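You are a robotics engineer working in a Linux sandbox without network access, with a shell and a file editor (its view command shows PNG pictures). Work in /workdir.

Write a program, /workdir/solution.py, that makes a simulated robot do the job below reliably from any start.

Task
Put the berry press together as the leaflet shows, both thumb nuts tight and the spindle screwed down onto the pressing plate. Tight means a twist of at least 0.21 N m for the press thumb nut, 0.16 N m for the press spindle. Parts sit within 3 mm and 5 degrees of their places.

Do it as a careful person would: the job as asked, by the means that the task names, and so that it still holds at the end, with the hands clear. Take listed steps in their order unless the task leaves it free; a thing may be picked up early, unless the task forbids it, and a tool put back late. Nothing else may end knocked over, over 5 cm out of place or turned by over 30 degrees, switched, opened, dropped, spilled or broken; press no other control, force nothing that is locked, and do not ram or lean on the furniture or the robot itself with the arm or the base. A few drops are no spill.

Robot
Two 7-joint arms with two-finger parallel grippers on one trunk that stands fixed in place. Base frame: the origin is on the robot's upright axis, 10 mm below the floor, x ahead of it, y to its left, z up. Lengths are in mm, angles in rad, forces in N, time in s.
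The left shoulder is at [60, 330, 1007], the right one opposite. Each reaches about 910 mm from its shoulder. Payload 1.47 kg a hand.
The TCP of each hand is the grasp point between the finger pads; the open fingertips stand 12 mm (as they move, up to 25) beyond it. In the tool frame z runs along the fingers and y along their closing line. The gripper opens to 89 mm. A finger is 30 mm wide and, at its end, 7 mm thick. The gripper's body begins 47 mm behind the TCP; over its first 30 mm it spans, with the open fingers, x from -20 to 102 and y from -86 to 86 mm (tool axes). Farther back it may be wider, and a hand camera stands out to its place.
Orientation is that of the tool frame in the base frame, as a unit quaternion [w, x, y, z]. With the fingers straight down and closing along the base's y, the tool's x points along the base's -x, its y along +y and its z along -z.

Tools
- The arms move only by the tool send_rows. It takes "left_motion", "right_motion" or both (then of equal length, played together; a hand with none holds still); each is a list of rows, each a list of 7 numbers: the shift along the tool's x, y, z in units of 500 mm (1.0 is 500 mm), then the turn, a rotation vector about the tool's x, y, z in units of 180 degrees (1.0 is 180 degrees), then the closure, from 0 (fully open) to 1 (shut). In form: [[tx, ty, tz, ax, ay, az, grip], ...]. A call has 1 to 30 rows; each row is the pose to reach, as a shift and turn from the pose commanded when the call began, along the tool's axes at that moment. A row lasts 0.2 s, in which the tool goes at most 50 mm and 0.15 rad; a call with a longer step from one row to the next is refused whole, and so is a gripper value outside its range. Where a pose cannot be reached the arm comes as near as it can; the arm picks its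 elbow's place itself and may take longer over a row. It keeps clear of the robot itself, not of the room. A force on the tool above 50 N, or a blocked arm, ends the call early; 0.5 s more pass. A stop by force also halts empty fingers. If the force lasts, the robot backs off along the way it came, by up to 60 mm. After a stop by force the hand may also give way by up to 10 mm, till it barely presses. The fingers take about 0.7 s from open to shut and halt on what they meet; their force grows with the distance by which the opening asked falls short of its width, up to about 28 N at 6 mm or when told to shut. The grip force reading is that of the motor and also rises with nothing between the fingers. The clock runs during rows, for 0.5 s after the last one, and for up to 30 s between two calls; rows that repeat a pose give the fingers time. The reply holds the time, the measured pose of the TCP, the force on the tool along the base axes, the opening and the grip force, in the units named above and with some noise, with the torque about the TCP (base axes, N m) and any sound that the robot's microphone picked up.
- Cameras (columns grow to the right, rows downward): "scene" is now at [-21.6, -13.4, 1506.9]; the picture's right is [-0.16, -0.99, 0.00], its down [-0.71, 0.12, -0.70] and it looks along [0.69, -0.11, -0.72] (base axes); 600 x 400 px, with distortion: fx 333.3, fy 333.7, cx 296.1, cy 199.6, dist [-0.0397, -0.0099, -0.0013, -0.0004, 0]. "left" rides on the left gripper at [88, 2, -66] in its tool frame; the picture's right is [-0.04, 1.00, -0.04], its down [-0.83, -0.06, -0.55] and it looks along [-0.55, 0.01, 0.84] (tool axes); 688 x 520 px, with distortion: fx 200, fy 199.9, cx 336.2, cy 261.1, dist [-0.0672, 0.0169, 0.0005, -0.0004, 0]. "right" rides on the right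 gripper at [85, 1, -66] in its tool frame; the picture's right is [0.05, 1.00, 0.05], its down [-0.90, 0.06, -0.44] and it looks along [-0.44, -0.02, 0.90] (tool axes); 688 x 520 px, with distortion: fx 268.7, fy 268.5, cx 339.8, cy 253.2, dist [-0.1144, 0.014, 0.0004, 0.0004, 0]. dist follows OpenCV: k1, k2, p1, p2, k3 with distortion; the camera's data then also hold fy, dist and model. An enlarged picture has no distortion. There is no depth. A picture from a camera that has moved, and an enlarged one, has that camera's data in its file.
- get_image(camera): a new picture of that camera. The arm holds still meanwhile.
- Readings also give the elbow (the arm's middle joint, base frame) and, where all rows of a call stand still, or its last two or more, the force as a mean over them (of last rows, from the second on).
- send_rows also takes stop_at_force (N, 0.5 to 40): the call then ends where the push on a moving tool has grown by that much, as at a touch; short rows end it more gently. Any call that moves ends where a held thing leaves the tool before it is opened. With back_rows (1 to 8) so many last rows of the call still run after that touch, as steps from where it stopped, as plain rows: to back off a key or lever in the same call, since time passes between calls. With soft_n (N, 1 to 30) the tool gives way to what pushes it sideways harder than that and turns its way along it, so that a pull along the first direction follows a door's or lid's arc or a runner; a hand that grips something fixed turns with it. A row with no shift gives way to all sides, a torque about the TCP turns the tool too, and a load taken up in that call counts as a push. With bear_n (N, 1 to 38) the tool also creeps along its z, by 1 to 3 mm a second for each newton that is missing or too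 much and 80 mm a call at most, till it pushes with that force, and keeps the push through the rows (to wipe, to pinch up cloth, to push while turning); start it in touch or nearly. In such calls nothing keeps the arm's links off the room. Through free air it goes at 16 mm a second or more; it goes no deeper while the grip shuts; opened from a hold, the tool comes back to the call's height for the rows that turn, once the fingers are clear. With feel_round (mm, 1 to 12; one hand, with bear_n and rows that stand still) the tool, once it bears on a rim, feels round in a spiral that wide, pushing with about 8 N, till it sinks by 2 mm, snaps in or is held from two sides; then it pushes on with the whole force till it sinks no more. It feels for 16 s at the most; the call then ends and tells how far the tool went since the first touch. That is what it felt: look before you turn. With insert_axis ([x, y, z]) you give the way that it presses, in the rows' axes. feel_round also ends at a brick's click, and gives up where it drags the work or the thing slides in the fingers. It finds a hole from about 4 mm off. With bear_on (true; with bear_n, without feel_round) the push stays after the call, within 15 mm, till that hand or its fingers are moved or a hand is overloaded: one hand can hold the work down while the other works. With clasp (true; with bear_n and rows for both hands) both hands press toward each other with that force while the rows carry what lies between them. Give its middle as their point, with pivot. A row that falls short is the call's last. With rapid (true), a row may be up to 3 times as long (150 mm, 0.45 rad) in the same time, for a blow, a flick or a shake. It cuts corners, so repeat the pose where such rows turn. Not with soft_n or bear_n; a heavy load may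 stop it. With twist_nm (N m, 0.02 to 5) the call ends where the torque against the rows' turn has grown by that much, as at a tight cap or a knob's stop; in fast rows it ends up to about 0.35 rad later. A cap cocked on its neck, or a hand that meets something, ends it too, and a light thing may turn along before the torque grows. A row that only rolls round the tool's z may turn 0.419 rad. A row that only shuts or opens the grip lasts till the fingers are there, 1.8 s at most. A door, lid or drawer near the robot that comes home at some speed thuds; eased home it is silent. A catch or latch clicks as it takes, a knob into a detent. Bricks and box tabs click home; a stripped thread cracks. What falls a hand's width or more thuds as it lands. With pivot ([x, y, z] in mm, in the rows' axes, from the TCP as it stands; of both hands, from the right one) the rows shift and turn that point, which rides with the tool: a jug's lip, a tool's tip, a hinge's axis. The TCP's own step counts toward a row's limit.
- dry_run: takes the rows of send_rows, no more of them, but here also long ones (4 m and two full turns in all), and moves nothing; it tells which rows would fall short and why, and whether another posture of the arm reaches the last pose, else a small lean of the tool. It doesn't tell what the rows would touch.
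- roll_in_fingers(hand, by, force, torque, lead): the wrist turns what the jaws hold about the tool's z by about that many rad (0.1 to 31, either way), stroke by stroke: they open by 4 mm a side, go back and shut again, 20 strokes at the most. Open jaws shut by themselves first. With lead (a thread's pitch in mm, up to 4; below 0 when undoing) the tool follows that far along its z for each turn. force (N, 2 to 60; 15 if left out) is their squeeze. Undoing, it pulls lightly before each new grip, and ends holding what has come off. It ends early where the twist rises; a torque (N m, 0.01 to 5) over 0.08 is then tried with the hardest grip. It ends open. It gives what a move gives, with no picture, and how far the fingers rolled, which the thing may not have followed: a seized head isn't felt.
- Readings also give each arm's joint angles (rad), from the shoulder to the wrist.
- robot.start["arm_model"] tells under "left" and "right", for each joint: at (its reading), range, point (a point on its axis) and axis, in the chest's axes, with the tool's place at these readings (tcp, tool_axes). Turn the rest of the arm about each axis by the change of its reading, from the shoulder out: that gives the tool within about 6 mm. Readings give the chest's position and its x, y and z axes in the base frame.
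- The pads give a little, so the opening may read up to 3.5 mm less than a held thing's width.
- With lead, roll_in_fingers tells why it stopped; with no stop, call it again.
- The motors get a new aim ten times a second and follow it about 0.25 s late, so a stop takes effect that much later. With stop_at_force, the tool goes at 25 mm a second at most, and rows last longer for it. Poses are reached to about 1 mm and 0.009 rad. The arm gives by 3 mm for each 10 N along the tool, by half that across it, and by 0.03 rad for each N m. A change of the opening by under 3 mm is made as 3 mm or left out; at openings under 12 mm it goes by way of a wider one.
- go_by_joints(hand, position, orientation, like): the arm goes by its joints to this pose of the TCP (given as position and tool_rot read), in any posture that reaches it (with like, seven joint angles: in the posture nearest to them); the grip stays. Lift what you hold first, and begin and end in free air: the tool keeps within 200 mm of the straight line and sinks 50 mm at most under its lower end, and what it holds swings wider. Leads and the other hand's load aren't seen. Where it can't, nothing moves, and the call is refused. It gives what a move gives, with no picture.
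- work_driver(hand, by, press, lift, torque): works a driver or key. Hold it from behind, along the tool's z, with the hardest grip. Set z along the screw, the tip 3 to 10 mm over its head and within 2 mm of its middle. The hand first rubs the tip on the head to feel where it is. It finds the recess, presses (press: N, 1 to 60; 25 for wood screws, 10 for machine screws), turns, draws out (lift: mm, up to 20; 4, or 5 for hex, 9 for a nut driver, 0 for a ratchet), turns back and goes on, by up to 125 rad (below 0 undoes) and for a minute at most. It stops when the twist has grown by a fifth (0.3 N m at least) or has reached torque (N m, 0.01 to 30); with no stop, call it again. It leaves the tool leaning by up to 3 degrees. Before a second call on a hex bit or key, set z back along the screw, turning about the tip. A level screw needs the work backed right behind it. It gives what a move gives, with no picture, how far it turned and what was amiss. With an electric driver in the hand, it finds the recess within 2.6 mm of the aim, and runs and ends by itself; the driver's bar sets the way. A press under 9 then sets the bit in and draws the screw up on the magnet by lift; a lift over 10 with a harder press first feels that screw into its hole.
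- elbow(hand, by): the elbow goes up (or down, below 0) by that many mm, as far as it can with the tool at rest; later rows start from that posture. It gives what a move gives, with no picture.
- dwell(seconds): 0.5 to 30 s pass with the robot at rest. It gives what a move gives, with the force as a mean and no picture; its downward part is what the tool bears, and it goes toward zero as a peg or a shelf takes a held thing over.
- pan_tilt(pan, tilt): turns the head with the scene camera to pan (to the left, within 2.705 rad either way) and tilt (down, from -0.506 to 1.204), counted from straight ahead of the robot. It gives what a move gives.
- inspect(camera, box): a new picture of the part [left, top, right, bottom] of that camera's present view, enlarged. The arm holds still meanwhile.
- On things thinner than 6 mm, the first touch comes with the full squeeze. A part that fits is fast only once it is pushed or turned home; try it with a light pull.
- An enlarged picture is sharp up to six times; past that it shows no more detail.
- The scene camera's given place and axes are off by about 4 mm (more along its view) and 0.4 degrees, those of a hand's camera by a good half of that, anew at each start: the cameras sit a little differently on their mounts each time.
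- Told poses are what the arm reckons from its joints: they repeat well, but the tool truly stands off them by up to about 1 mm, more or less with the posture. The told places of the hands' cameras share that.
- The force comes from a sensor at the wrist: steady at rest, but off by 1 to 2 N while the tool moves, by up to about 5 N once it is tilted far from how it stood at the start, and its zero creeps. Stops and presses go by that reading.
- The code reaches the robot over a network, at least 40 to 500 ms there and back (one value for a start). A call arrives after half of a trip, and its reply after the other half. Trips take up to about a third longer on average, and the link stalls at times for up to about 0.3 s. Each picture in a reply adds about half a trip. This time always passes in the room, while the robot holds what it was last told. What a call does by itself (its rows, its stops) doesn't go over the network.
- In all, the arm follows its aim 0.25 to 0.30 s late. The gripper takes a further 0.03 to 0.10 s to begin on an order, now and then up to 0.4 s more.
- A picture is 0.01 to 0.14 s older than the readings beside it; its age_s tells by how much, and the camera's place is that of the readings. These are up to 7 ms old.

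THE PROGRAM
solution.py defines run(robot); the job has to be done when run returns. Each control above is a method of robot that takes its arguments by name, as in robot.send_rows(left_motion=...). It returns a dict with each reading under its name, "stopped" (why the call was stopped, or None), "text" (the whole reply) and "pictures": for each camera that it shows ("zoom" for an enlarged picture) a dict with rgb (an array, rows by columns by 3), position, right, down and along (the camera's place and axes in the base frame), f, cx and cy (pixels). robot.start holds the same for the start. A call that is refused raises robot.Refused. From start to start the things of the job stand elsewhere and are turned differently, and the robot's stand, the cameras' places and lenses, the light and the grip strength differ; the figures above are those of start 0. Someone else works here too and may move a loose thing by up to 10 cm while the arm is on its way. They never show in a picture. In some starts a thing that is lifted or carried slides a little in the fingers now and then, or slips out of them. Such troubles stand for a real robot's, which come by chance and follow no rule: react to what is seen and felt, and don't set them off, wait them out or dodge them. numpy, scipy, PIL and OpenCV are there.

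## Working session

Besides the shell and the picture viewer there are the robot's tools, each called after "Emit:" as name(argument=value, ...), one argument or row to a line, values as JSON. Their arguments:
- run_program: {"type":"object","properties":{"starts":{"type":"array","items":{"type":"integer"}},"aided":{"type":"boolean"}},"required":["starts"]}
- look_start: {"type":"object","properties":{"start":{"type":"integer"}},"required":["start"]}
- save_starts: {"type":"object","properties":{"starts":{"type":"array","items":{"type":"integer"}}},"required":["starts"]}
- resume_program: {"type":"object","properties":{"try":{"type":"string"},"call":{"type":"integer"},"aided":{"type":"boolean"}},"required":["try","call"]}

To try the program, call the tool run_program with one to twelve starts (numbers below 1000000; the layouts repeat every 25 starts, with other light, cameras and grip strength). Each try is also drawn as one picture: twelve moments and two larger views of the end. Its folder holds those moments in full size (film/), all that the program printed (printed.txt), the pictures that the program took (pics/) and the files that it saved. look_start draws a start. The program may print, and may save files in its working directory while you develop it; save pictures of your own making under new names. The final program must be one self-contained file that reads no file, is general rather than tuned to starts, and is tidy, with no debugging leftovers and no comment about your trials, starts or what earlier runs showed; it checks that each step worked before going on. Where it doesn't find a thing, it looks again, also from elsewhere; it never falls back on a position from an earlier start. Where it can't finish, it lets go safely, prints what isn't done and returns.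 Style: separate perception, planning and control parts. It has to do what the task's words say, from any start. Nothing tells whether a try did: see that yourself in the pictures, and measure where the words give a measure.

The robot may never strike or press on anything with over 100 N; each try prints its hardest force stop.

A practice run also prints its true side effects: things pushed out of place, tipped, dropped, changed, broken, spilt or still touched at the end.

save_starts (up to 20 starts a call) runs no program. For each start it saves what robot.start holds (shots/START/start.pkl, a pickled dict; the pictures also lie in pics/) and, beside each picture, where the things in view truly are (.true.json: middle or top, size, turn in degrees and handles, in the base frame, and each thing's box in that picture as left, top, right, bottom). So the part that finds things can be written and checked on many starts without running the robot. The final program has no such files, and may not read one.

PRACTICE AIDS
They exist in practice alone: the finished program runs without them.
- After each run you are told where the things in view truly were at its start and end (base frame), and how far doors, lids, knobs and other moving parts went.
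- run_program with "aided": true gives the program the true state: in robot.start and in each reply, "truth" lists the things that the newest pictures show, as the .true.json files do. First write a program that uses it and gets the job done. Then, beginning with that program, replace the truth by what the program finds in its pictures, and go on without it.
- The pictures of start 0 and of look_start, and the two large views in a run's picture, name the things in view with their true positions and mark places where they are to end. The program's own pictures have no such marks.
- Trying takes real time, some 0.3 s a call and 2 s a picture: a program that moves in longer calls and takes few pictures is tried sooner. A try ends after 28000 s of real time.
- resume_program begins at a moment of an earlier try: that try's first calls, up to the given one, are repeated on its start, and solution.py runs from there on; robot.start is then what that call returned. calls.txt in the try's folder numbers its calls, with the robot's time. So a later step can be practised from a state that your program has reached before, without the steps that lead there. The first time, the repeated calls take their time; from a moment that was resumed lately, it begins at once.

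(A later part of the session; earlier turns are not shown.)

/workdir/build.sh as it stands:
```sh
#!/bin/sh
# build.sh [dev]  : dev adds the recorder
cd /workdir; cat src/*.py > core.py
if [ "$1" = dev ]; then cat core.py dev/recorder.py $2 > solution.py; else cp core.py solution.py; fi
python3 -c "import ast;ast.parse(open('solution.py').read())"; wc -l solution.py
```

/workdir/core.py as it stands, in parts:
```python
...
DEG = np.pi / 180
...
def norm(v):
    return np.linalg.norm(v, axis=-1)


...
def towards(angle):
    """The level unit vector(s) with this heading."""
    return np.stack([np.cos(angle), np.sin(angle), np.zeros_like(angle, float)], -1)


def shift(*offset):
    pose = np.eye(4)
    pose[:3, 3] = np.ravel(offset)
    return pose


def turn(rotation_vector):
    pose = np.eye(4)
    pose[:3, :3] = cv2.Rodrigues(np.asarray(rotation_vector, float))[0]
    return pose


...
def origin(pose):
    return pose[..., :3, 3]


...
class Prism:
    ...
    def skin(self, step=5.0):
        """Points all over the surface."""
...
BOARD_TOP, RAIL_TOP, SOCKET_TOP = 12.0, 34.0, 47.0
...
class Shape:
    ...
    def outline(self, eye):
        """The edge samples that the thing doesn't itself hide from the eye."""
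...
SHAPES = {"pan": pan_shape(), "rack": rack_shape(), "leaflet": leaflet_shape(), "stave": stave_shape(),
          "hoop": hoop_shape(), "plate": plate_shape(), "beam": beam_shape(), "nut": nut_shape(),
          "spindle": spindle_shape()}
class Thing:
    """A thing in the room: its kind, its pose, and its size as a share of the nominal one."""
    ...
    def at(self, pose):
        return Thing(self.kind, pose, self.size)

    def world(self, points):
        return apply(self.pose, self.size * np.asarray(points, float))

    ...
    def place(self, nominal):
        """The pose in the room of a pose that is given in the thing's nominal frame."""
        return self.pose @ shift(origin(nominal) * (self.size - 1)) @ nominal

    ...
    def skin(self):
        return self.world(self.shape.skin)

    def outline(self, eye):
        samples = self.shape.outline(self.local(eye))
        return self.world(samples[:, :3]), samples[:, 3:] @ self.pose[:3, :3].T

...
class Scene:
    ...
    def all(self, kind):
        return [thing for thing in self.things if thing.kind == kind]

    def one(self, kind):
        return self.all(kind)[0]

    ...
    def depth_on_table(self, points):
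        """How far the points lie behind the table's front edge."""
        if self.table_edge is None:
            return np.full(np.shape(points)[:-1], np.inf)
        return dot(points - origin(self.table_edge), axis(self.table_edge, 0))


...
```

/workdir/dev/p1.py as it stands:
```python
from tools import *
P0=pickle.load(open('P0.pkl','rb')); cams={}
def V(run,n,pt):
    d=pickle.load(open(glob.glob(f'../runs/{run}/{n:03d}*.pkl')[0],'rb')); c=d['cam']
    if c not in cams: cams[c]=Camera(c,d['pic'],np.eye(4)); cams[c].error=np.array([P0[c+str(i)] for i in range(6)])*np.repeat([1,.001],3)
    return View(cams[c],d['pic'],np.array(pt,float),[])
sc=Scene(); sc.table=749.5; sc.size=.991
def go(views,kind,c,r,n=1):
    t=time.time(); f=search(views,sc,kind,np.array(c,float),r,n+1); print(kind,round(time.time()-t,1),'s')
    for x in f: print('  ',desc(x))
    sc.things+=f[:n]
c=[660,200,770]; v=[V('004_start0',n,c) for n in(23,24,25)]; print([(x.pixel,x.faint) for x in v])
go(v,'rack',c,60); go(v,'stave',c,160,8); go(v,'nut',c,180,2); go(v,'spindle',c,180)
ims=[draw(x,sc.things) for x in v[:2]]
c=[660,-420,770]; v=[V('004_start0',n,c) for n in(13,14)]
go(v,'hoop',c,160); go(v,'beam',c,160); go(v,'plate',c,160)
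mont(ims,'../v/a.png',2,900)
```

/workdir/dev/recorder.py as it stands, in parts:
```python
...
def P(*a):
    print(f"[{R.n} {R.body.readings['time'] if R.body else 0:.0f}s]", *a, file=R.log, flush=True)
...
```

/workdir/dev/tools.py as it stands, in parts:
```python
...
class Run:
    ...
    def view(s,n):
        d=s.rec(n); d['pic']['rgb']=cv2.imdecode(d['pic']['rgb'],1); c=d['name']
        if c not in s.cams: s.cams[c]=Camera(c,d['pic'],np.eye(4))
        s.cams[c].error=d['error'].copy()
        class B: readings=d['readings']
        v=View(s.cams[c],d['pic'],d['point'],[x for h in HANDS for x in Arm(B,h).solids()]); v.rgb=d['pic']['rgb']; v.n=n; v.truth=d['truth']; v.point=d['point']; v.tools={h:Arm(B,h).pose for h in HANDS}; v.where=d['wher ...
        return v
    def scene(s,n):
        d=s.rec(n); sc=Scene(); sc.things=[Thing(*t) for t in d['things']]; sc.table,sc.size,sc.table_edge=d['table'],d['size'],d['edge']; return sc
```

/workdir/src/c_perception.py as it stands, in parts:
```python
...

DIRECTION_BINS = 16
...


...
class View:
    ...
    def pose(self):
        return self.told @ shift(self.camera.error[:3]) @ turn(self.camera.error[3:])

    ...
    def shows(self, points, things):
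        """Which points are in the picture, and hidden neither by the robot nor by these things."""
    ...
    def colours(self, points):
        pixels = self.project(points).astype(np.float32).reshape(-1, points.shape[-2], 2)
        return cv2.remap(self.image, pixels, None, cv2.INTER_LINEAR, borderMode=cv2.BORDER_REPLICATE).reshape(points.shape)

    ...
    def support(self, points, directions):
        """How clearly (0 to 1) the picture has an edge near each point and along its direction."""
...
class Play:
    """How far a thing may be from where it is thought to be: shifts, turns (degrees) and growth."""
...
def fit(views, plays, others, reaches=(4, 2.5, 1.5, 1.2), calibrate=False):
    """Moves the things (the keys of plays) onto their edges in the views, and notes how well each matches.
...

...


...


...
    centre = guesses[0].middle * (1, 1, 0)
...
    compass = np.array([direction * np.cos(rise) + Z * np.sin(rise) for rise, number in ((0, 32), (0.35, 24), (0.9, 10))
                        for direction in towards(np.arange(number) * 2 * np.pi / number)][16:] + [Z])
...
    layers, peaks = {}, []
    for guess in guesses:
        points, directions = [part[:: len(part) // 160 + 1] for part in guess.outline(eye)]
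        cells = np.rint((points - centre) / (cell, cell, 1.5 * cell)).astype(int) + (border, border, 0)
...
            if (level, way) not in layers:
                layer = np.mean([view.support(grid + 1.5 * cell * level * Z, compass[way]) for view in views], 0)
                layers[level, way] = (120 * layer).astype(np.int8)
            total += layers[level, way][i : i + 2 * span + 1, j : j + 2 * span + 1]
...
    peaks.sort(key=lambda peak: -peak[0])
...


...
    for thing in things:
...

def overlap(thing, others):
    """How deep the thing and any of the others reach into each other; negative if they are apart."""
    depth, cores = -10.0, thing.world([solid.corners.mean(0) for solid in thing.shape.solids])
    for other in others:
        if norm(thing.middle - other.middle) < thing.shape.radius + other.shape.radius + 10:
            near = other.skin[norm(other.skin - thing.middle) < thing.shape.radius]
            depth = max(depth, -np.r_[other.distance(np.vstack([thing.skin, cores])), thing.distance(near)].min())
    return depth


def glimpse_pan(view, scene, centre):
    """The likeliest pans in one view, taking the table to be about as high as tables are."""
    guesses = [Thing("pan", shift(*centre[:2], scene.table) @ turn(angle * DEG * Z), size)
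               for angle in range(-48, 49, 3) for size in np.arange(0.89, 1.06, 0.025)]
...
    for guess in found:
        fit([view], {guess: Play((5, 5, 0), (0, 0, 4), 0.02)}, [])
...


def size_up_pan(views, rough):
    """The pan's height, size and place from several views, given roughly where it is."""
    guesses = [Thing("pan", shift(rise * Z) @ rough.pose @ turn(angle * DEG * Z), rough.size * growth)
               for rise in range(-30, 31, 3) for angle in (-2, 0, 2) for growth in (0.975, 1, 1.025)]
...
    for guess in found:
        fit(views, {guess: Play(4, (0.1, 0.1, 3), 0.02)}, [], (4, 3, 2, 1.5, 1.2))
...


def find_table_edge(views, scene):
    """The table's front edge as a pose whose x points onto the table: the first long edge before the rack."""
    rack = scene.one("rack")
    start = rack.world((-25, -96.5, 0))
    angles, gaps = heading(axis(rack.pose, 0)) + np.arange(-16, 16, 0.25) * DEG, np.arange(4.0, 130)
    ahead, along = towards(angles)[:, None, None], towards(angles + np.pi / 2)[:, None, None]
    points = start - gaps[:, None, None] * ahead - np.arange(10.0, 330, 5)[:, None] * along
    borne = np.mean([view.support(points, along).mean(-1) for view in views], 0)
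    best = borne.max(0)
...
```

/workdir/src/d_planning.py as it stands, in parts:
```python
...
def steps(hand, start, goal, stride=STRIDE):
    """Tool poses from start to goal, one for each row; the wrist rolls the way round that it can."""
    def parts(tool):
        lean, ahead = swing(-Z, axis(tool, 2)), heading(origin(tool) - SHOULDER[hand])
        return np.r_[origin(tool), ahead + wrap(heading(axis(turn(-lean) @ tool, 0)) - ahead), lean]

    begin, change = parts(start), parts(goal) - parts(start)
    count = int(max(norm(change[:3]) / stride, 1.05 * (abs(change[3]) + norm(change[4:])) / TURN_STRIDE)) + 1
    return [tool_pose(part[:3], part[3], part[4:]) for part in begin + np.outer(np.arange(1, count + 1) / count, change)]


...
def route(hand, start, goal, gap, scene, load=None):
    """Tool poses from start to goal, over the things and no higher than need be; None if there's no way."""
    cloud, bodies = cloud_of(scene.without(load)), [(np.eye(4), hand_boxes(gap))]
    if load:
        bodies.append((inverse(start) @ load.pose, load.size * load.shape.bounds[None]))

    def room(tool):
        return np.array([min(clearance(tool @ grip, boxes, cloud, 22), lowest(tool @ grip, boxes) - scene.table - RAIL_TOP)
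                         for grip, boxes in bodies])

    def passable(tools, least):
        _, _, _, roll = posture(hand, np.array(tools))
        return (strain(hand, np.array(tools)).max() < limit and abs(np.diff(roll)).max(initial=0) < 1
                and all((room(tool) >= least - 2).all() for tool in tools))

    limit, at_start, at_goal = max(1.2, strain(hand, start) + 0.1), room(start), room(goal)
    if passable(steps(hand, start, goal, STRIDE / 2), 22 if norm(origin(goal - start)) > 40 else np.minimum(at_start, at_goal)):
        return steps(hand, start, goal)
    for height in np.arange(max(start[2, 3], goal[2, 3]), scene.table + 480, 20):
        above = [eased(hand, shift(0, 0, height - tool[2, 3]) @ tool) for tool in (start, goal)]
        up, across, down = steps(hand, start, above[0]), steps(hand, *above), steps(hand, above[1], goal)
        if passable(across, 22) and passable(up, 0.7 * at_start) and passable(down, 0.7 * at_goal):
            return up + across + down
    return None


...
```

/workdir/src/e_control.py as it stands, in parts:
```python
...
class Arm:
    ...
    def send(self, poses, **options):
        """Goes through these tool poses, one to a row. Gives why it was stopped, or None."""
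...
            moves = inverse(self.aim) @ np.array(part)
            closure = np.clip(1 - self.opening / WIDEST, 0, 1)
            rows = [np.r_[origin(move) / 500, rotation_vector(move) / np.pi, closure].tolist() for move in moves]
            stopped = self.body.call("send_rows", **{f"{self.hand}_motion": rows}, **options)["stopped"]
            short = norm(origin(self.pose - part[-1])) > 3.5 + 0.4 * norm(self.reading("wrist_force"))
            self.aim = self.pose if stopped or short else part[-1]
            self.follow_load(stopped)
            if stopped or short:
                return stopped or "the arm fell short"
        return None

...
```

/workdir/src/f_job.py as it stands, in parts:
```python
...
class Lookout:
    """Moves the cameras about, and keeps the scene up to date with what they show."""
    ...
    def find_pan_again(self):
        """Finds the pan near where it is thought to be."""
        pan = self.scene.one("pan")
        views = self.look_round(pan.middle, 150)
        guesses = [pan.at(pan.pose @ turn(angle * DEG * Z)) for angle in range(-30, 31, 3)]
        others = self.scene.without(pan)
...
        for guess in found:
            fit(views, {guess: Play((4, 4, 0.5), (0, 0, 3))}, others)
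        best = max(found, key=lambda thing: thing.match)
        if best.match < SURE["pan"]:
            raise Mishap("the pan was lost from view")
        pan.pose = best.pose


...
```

View /workdir/v/a.png

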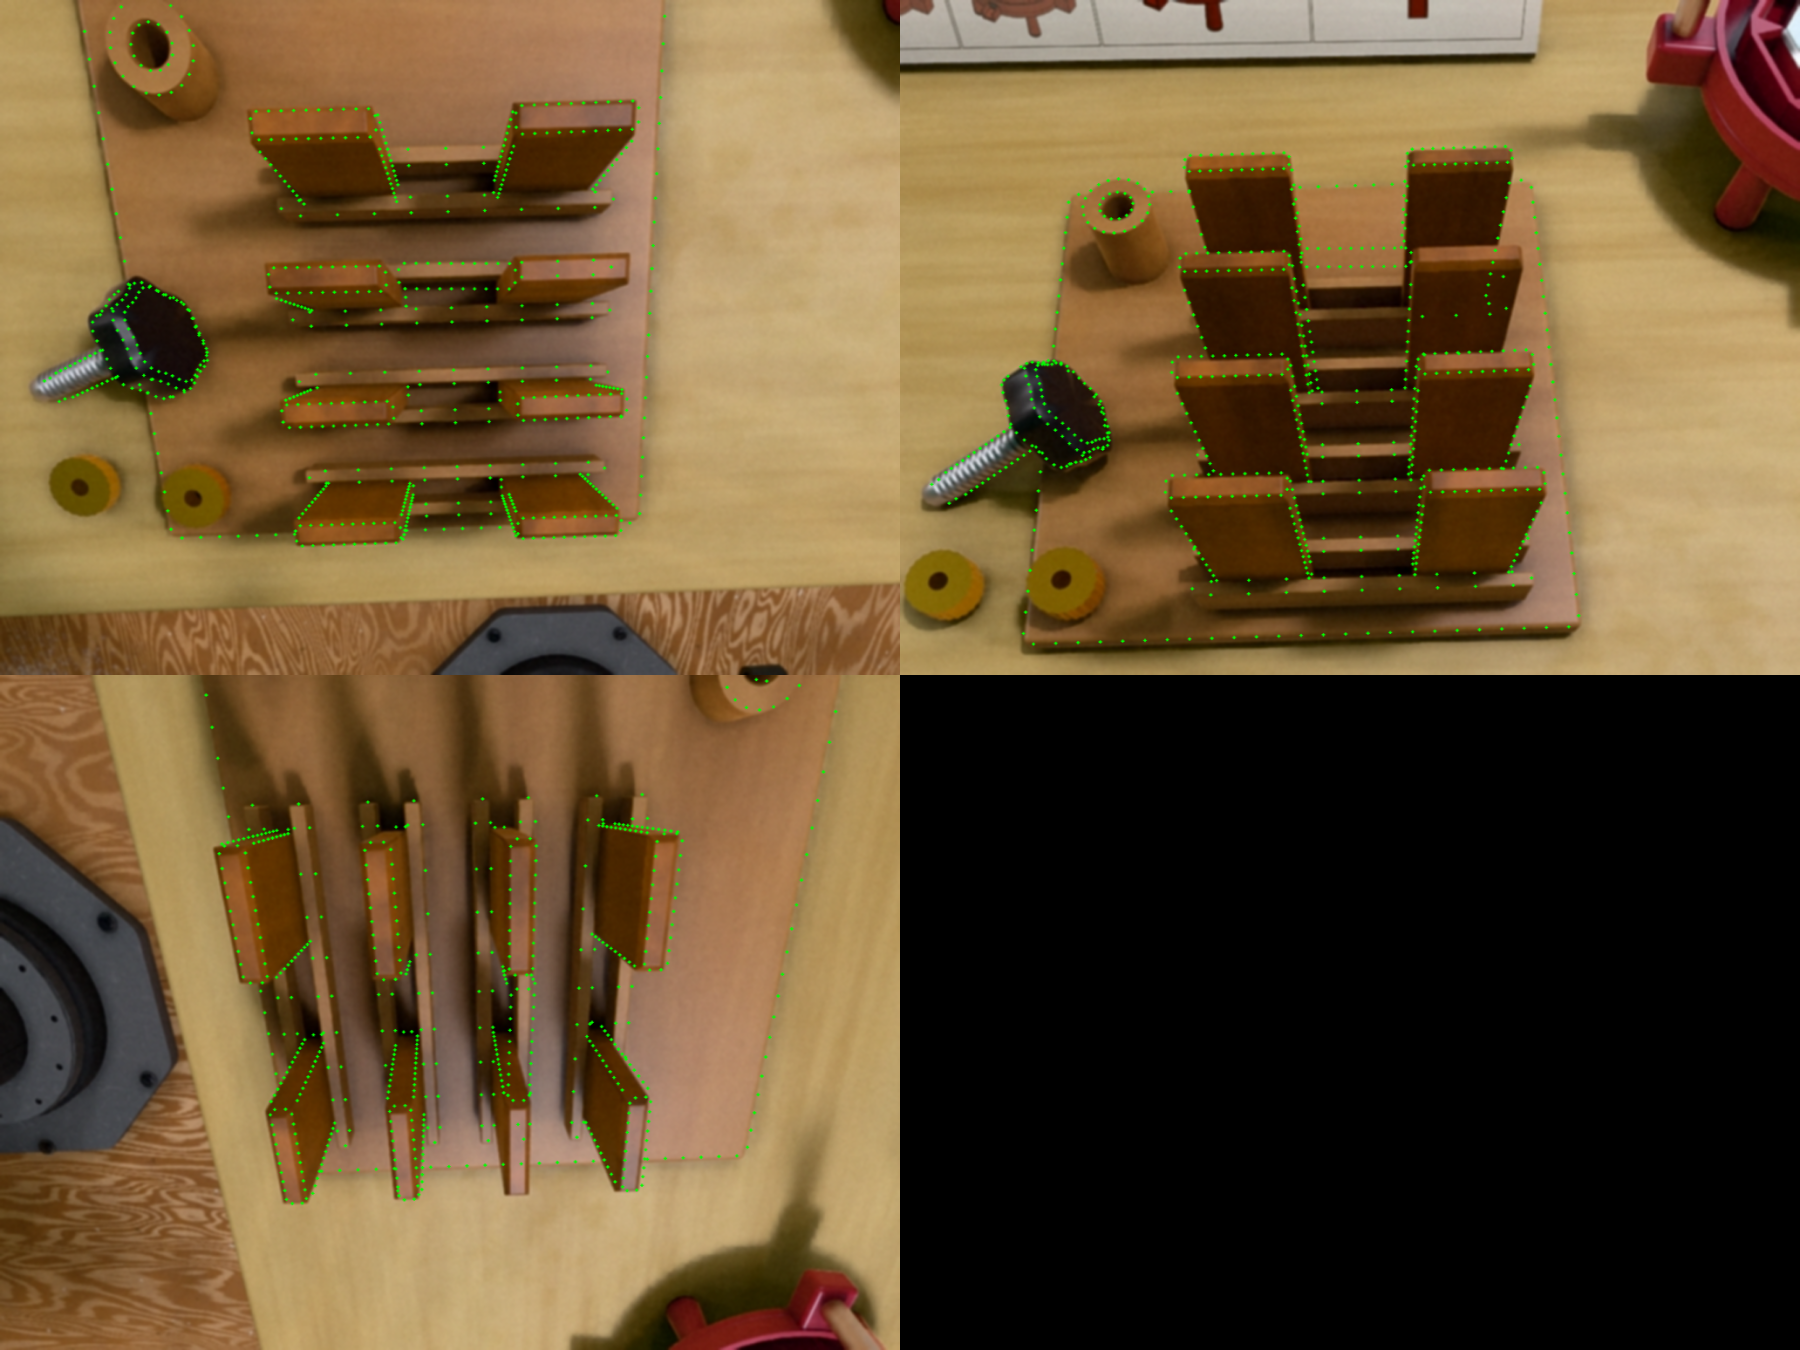

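```bash
cd /workdir && python3 - <<'EOF'
p='/workdir/src/c_perception.py'; s=open(p).read()
a=s.index('def sweep('); b=s.index('def overlap(')
s=s[:a]+'''def level_grid(centre, span, cell):
    """Points of a level square grid, so many cells either way from the centre."""
    steps = cell * np.arange(-span, span + 1)
    return np.float32(centre + np.stack(np.meshgrid(steps, steps, 0, indexing="ij"), -1)[:, :, 0])


def summits(heights, count, apart=2):
    """The grid cells of the highest local maxima."""
    tops = np.argwhere(heights >= cv2.dilate(heights, np.ones((2 * apart + 1,) * 2)))
    return tops[np.argsort(-heights[tuple(tops.T)])[:count]]


def sweep(views, guesses, radius, cell=2.0):
    """Slides each guess over a level square round its place; yields places, those best borne out by edges first."""
    centre = guesses[0].middle * (1, 1, 0)
    extent = max(norm((guess.middle - centre)[:2]) + 1.2 * guess.size * guess.shape.radius for guess in guesses)
    span, border = round(radius / cell), int(extent / cell) + 2
    grid = level_grid(centre, span + border, cell)
    compass = np.array([direction * np.cos(rise) + Z * np.sin(rise) for rise, number in ((0, 32), (0.35, 24), (0.9, 10))
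                        for direction in towards(np.arange(number) * 2 * np.pi / number)][16:] + [Z])
    eye = np.mean([origin(view.pose) for view in views], 0)
    layers, peaks = {}, []
    for guess in guesses:
        points, directions = [part[:: len(part) // 160 + 1] for part in guess.outline(eye)]
        cells = np.rint((points - centre) / (cell, cell, 1.5 * cell)).astype(int) + (border, border, 0)
        total = np.zeros((2 * span + 1,) * 2, np.int16)
        for (i, j, level), way in zip(cells.tolist(), abs(directions @ compass.T).argmax(1).tolist()):
            if (level, way) not in layers:
                layer = np.mean([view.support(grid + 1.5 * cell * level * Z, compass[way]) for view in views], 0)
                layers[level, way] = (120 * layer).astype(np.int8)
            total += layers[level, way][i : i + 2 * span + 1, j : j + 2 * span + 1]
        peaks += [(total[i, j] / len(points), guess, (i - span, j - span, 0)) for i, j in summits(total, 40)]
    peaks.sort(key=lambda peak: -peak[0])
    return distinct(guess.at(shift(cell * np.array(cells)) @ guess.pose) for _, guess, cells in peaks[:500])


def distinct(things):
    """Yields those of the things that aren't nearly the same as an earlier one."""
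    kept = np.empty((0, 12))
    for thing in things:
        marks = np.r_[thing.middle / 4.5, thing.pose[:3, :3].ravel() / 0.3]
        if (abs(kept - marks).max(1) > 1).all():
            kept = np.vstack([kept, marks])
            yield thing


def first(count, things):
    return list(itertools.islice(things, count))


def by_match(things):
    return sorted(things, key=lambda thing: -thing.match)


def attitudes(kind):
    """The ways that a thing may lie about: (height of its middle, rotation, headings to try)."""
    def headings(span, step):
        return np.arange(-span / 2, span / 2, step) * DEG

    upright, middle = np.eye(4), SHAPES[kind].middle[2]
    if kind in ("rack", "leaflet"):
        return [(middle, upright, headings(90, 1.5))]
    if kind == "stave":
        return [(middle + floor, upright, headings(180, 7.5)) for floor in (0, BOARD_TOP)]
    if kind == "beam":
        lies = [(0, 0), (12, 0), (24, 0), (19, 3.5), (19, -3.5)]
        return [(middle + floor, turn(slope * DEG * X), headings(180, 2)) for floor, slope in lies]
    if kind == "spindle":
        lies = [(15, 76), (23, 66.5), (19, 86), (27, 76)]
        return [(height, turn(tilt * DEG * Y) @ turn(15 * DEG * Z), headings(360, 5)) for height, tilt in lies] + [
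            (middle + BOARD_TOP, upright, headings(60, 15))]
    lies = [(middle + floor, upright, [0.0]) for floor in (0, 6, BOARD_TOP)]
    if kind == "nut":
        lies += [(middle + RAIL_TOP, upright, [0.0]), (14, turn(25 * DEG * Y), headings(360, 45))]
    return lies


def dark_spots(views, scene, centre, radius):
    """Where all views show something as dark and as large as the spindle's knob, lying or standing."""
    spots = []
    for height in (28, 92):
        grid = level_grid((*centre[:2], scene.table + height), round(radius / 4), 4)
        shown = np.array([view.shows(grid.reshape(-1, 3), []).reshape(grid.shape[:2]) for view in views])
        light = np.array([view.colours(grid)[..., 0] / np.median(view.image[::4, ::4, 0]) for view in views])
        seen = (shown.sum(0) >= min(2, len(views))) & (scene.depth_on_table(grid) > 0)
        dark = cv2.GaussianBlur(seen * np.maximum(0.8 - (light * shown).max(0), 0), (0, 0), 2.5)
        spots += [(dark[i, j], grid[i, j]) for i, j in summits(dark, 2, 8)]
    return [spot for darkness, spot in sorted(spots, key=lambda spot: -spot[0])[:2] if darkness > 0.1]


def search(views, scene, kind, centre, radius, count=1):
    """Up to so many things of this kind that the views show round the centre, the best matches first."""
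    def candidates(spot, anchor, reach):
        guesses = []
        for height, rotation, headings in attitudes(kind):
            for angle in headings:
                guess = Thing(kind, turn(angle * Z) @ rotation, scene.size)
                offset = (*(spot - guess.world(anchor))[:2], scene.table + scene.size * height - guess.middle[2])
                guesses.append(guess.at(shift(offset) @ guess.pose))
        return sweep(views, guesses, reach, max(2.0, 2 * min(view.pixel for view in views)))

    if kind == "spindle":
        found = [guess for spot in dark_spots(views, scene, centre, radius + 30) for guess in first(4, candidates(spot, 83 * Z, 16))]
        return best_fits(views, scene, (guess.at(guess.pose @ turn(roll * DEG * Z)) for guess in found for roll in (0, 20, 40)), 1)
    return best_fits(views, scene, candidates(centre, SHAPES[kind].middle, radius), count)


def best_fits(views, scene, guesses, count):
    """Fits the guesses, a dozen at a time, and gives the best that are on the table and in nothing else's place."""
    play = Play(4, 4) if len(views) > 1 else Play((6, 6, 0), (0, 0, 4))
    kept, others = [], [thing for thing in scene.things if thing.kind != "leaflet"]

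    def possible(thing, slack):
        return (scene.depth_on_table(thing.middle) > 0 and thing.skin[:, 2].min() > scene.table - 2 * slack
                and overlap(thing, others + kept) < slack)

    doubtful, misses = [], 0
    while len(kept) < count and misses < 2:
        batch, known = first(12, (guess for guess in guesses if possible(guess, 4.5))), len(kept)
        for guess in batch:
            fit(views, {guess: play}, others + kept)
        for guess in by_match(batch):
            if len(kept) < count and possible(guess, 3):
                (kept if guess.match > SURE[guess.kind] else doubtful).append(guess)
        misses += len(kept) == known
    for thing in kept:
        fit(views, {thing: play}, others + [other for other in kept if other is not thing], (2.5, 1.5, 1.2, 1.2))
    return (by_match(kept) + by_match(doubtful)[:1])[:count]


'''+s[b:]
s=s.replace("found = sweep([view], guesses, 220, 8, 2.5)","found = first(8, sweep([view], guesses, 220, 2.5))")
s=s.replace("return distinct(sorted(found, key=lambda thing: -thing.match), 2)","return first(2, distinct(by_match(found)))")
s=s.replace("found = sweep(views, guesses, 50, 4)","found = first(4, sweep(views, guesses, 50))")
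s=s.replace("    return max(found, key=lambda thing: thing.match)","    return by_match(found)[0]")
s=s.replace('''    first = np.argmax(best > 0.8 * best.max())
    first += np.argmax(best[first : first + 6])
    angle = angles[borne[:, first].argmax()]
    return shift(start - gaps[first] * towards(angle)) @ turn(angle * Z), best[first]''','''    nearest = np.argmax(best > 0.8 * best.max())
    nearest += np.argmax(best[nearest : nearest + 6])
    angle = angles[borne[:, nearest].argmax()]
    return shift(start - gaps[nearest] * towards(angle)) @ turn(angle * Z), best[nearest]''')
s=s.replace('''DIRECTION_BINS = 16
''','''DIRECTION_BINS = 16
SURE = {"pan": 0.45, "rack": 0.3, "leaflet": 0.3, "stave": 0.5, "hoop": 0.55, "plate": 0.48, "beam": 0.55, "nut": 0.48, "spindle": 0.4}
''')
open(p,'w').write(s)
p='/workdir/src/f_job.py'; s=open(p).read()
import re
s=re.sub(r'\nSURE = .*\n','',s)
s=s.replace("found = sweep(views, guesses, 110, 5)","found = first(5, sweep(views, guesses, 110))")
open(p,'w').write(s)
p='/workdir/src/d_planning.py'; s=open(p).read()
s=s.replace("first, change = parts(start)","begin, change = parts(start)").replace("for part in first + np.outer","for part in begin + np.outer")
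s=s.replace("limit, first, last =","limit, at_start, at_goal =").replace("np.minimum(first, last)","np.minimum(at_start, at_goal)").replace("0.7 * first","0.7 * at_start").replace("0.7 * last","0.7 * at_goal")
open(p,'w').write(s)
p='/workdir/src/e_control.py'; s=open(p).read()
s=s.replace("for first in range(0, len(poses), 20):\n            part = poses[first : first + 20]","for begin in range(0, len(poses), 20):\n            part = poses[begin : begin + 20]")
open(p,'w').write(s)
EOF
cat > dev/x_survey.py <<'EOF'

_spots0 = search_spots
def search_spots(near, scene): return _spots0(near, scene)[:2]
_find0 = Lookout.find
def w(self, *a):
    try: _find0(self, *a)
    except Mishap as e: P('MISHAP', e); print(e)
Lookout.find = w
EOF
./build.sh dev dev/x_survey.py && cd dev && python3 p1.py
```

```text
1422 solution.py
[(np.float64(0.6150451218946326), 4.2348829269409185), (np.float64(0.6071884669867171), 5.153271245956422), (np.float64(0.5433007017980358), 4.899137210845947)]
rack 2.1 s
   rack [688.6 171.3 772.7] yaw -1.3 tilt 0.2 s 0.991 m 0.54
stave 1.5 s
   stave [635.5 186.7 812.2] yaw -91.3 tilt 1.1 s 0.991 m 0.71
   stave [678.5 185.  810.5] yaw -91.9 tilt 0.7 s 0.991 m 0.71
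   stave [590.6 187.9 811.7] yaw -91.5 tilt 0.6 s 0.991 m 0.70
   stave [587.3 103.4 810.4] yaw -91.5 tilt 0.8 s 0.991 m 0.69
   stave [721.3 100.5 809.8] yaw -90.5 tilt 1.6 s 0.991 m 0.66
   stave [631.5 102.3 810.1] yaw -90.6 tilt 1.1 s 0.991 m 0.66
   stave [722.4 184.2 810.1] yaw -91.5 tilt 2.6 s 0.991 m 0.66
   stave [586.4 145.6 810.1] yaw -90.9 tilt 0.4 s 0.991 m 0.52
   stave [633.2 142.1 809.6] yaw -91.4 tilt 1.1 s 0.991 m 0.50
nut 1.4 s
   nut [597.9 336.5 756.4] yaw -0.0 tilt 0.1 s 0.991 m 0.73
   nut [591.2 276.  767.9] yaw 0.0 tilt 0.9 s 0.991 m 0.69
   nut [507.6  43.2 763.8] yaw 45.0 tilt 26.2 s 0.991 m 0.42
spindle 4.4 s
   spindle [655.7 307.5 774.3] yaw -18.5 tilt 64.9 s 0.991 m 0.53
hoop 0.6 s
   hoop [ 714.6 -502.8  772.6] yaw -0.0 tilt 0.2 s 0.991 m 0.92
   hoop [ 780.  -314.6  756.9] yaw 0.0 tilt 0.5 s 0.991 m 0.31
beam 1.7 s
   beam [ 598.6 -408.9  785.8] yaw -19.3 tilt 0.3 s 0.991 m 0.92
   beam [ 606.1 -400.3  762.1] yaw -20.2 tilt 3.7 s 0.991 m 0.77
plate 0.9 s
   plate [ 758.7 -319.6  811.1] yaw -0.0 tilt 0.4 s 0.991 m 0.74
   plate [ 712.6 -505.2  812.6] yaw -0.0 tilt 1.5 s 0.991 m 0.33
```

Emit:
run_program(
  starts=[1,3],
  aided=true,
)

```text
start 1: the program ran to its end; ended at 201 s after 84 calls; force stops 0; side effects: none; picture: runs/017_start1/film.png
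truly, at the start (base frame, mm): press pan middle [880.0, -122.0, 828.0], turned -89.0 degrees; basket stave middle [567.0, 205.0, 791.0], turned 92.0 degrees; basket stave middle [572.0, 126.0, 791.0], turned -85.0 degrees; basket stave middle [592.0, 221.0, 791.0], turned 93.0 degrees; basket stave middle [613.0, 128.0, 791.0], turned 93.0 degrees; basket stave middle [650.0, 209.0, 791.0], turned -87.0 degrees; basket stave middle [655.0, 131.0, 791.0], turned -87.0 degrees; basket stave middle [692.0, 212.0, 791.0], turned -87.0 degrees; basket stave middle [696.0, 133.0, 791.0], turned -87.0 degrees; basket hoop middle [756.0, -478.0, 754.0], turned -89.0 degrees; pressing plate middle [755.0, -323.0, 792.0], turned -89.0 degrees; press beam middle [638.0, -434.0, 766.0], turned -78.0 degrees; press thumb nut middle [632.0, 365.0, 741.0], turned -107.0 degrees; press thumb nut middle [626.0, 265.0, 752.0], turned -170.0 degrees; press spindle middle [766.0, 300.0, 754.0], turned 168.0 degrees
truly, at the end (base frame, mm): press pan middle [598.0, -76.0, 828.0], turned -101.0 degrees; basket stave middle [567.0, 205.0, 791.0], turned 92.0 degrees; basket stave middle [572.0, 126.0, 791.0], turned -85.0 degrees; basket stave middle [592.0, 221.0, 791.0], turned 93.0 degrees; basket stave middle [613.0, 128.0, 791.0], turned 93.0 degrees; basket stave middle [650.0, 209.0, 791.0], turned -87.0 degrees; basket stave middle [655.0, 131.0, 791.0], turned -87.0 degrees; basket stave middle [692.0, 212.0, 791.0], turned -87.0 degrees; basket stave middle [696.0, 133.0, 791.0], turned -87.0 degrees; basket hoop middle [756.0, -478.0, 754.0], turned -89.0 degrees; pressing plate middle [755.0, -323.0, 792.0], turned -89.0 degrees; press beam middle [638.0, -434.0,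 766.0], turned -78.0 degrees; press thumb nut middle [632.0, 365.0, 741.0], turned -107.0 degrees; press thumb nut middle [626.0, 265.0, 752.0], turned -170.0 degrees; press spindle middle [766.0, 300.0, 754.0], turned 168.0 degrees; stave board middle [660.0, 196.0, 755.0], turned -87.0 degrees
real 200s cpu 28s

start 3: the program ran to its end; ended at 80 s after 35 calls; force stops 0; side effects: none; picture: runs/017_start3/film.png
truly, at the start (base frame, mm): press pan middle [738.0, -233.0, 831.0], turned -87.0 degrees; basket stave middle [550.0, 76.0, 792.0], turned 89.0 degrees; basket stave middle [548.0, -8.0, 792.0], turned 89.0 degrees; basket stave middle [595.0, 75.0, 792.0], turned -90.0 degrees; basket stave middle [593.0, -9.0, 792.0], turned 89.0 degrees; basket stave middle [639.0, 74.0, 792.0], turned -91.0 degrees; basket stave middle [637.0, -10.0, 792.0], turned -91.0 degrees; basket stave middle [683.0, 73.0, 792.0], turned -91.0 degrees; basket stave middle [682.0, -11.0, 792.0], turned -91.0 degrees; basket hoop middle [652.0, -586.0, 753.0], turned -94.0 degrees; pressing plate middle [666.0, -435.0, 793.0], turned -94.0 degrees; press beam middle [523.0, -499.0, 766.0], turned 88.0 degrees; press thumb nut middle [577.0, 251.0, 739.0], turned 173.0 degrees; press thumb nut middle [642.0, 243.0, 739.0], turned 105.0 degrees; press spindle middle [535.0, 163.0, 754.0], turned 149.0 degrees; hoop board middle [615.0, -517.0, 742.0], turned -94.0 degrees
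truly, at the end (base frame, mm): press pan middle [738.0, -233.0, 831.0], turned -87.0 degrees; basket stave middle [550.0, 76.0, 792.0], turned 89.0 degrees; basket stave middle [548.0, -8.0, 792.0], turned 89.0 degrees; basket stave middle [595.0, 75.0, 792.0], turned -90.0 degrees; basket stave middle [593.0, -9.0, 792.0], turned 89.0 degrees; basket stave middle [639.0, 74.0, 792.0], turned -91.0 degrees; basket stave middle [637.0, -10.0, 792.0], turned -91.0 degrees; basket stave middle [683.0, 73.0, 792.0], turned -91.0 degrees; basket stave middle [682.0, -11.0, 792.0], turned -91.0 degrees; basket hoop middle [652.0, -586.0, 753.0], turned -94.0 degrees; pressing plate middle [666.0, -435.0, 793.0], turned -94.0 degrees; press beam middle [523.0, -499.0, 766.0], turned 88.0 degrees; press thumb nut middle [577.0, 251.0, 739.0], turned 173.0 degrees; press thumb nut middle [642.0, 243.0, 739.0], turned 105.0 degrees; press spindle middle [535.0, 163.0, 754.0], turned 149.0 degrees; hoop board middle [615.0, -517.0, 742.0], turned -94.0 degrees
Traceback (most recent call last):
  File "solution.py", line 1411, in run
    try: _run0(robot)
         ~~~~~^^^^^^^
  File "solution.py", line 1349, in run
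    job.survey()
    ~~~~~~~~~~^^
  File "solution.py", line 1318, in survey
    self.bring_pan_near()
    ~~~~~~~~~~~~~~~~~~~^^
  File "solution.py", line 1334, in bring_pan_near
    arm.travel(poses[0] @ shift(-60 * Z), self.scene)
    ~~~~~~~~~~^^^^^^^^^^^^^^^^^^^^^^^^^^^^^^^^^^^^^^^
  File "solution.py", line 1108, in travel
    raise Mishap(f"the {self.hand} arm has no clear way")
<run_path>.Mishap: the right arm has no clear way

real 75s cpu 17s
```

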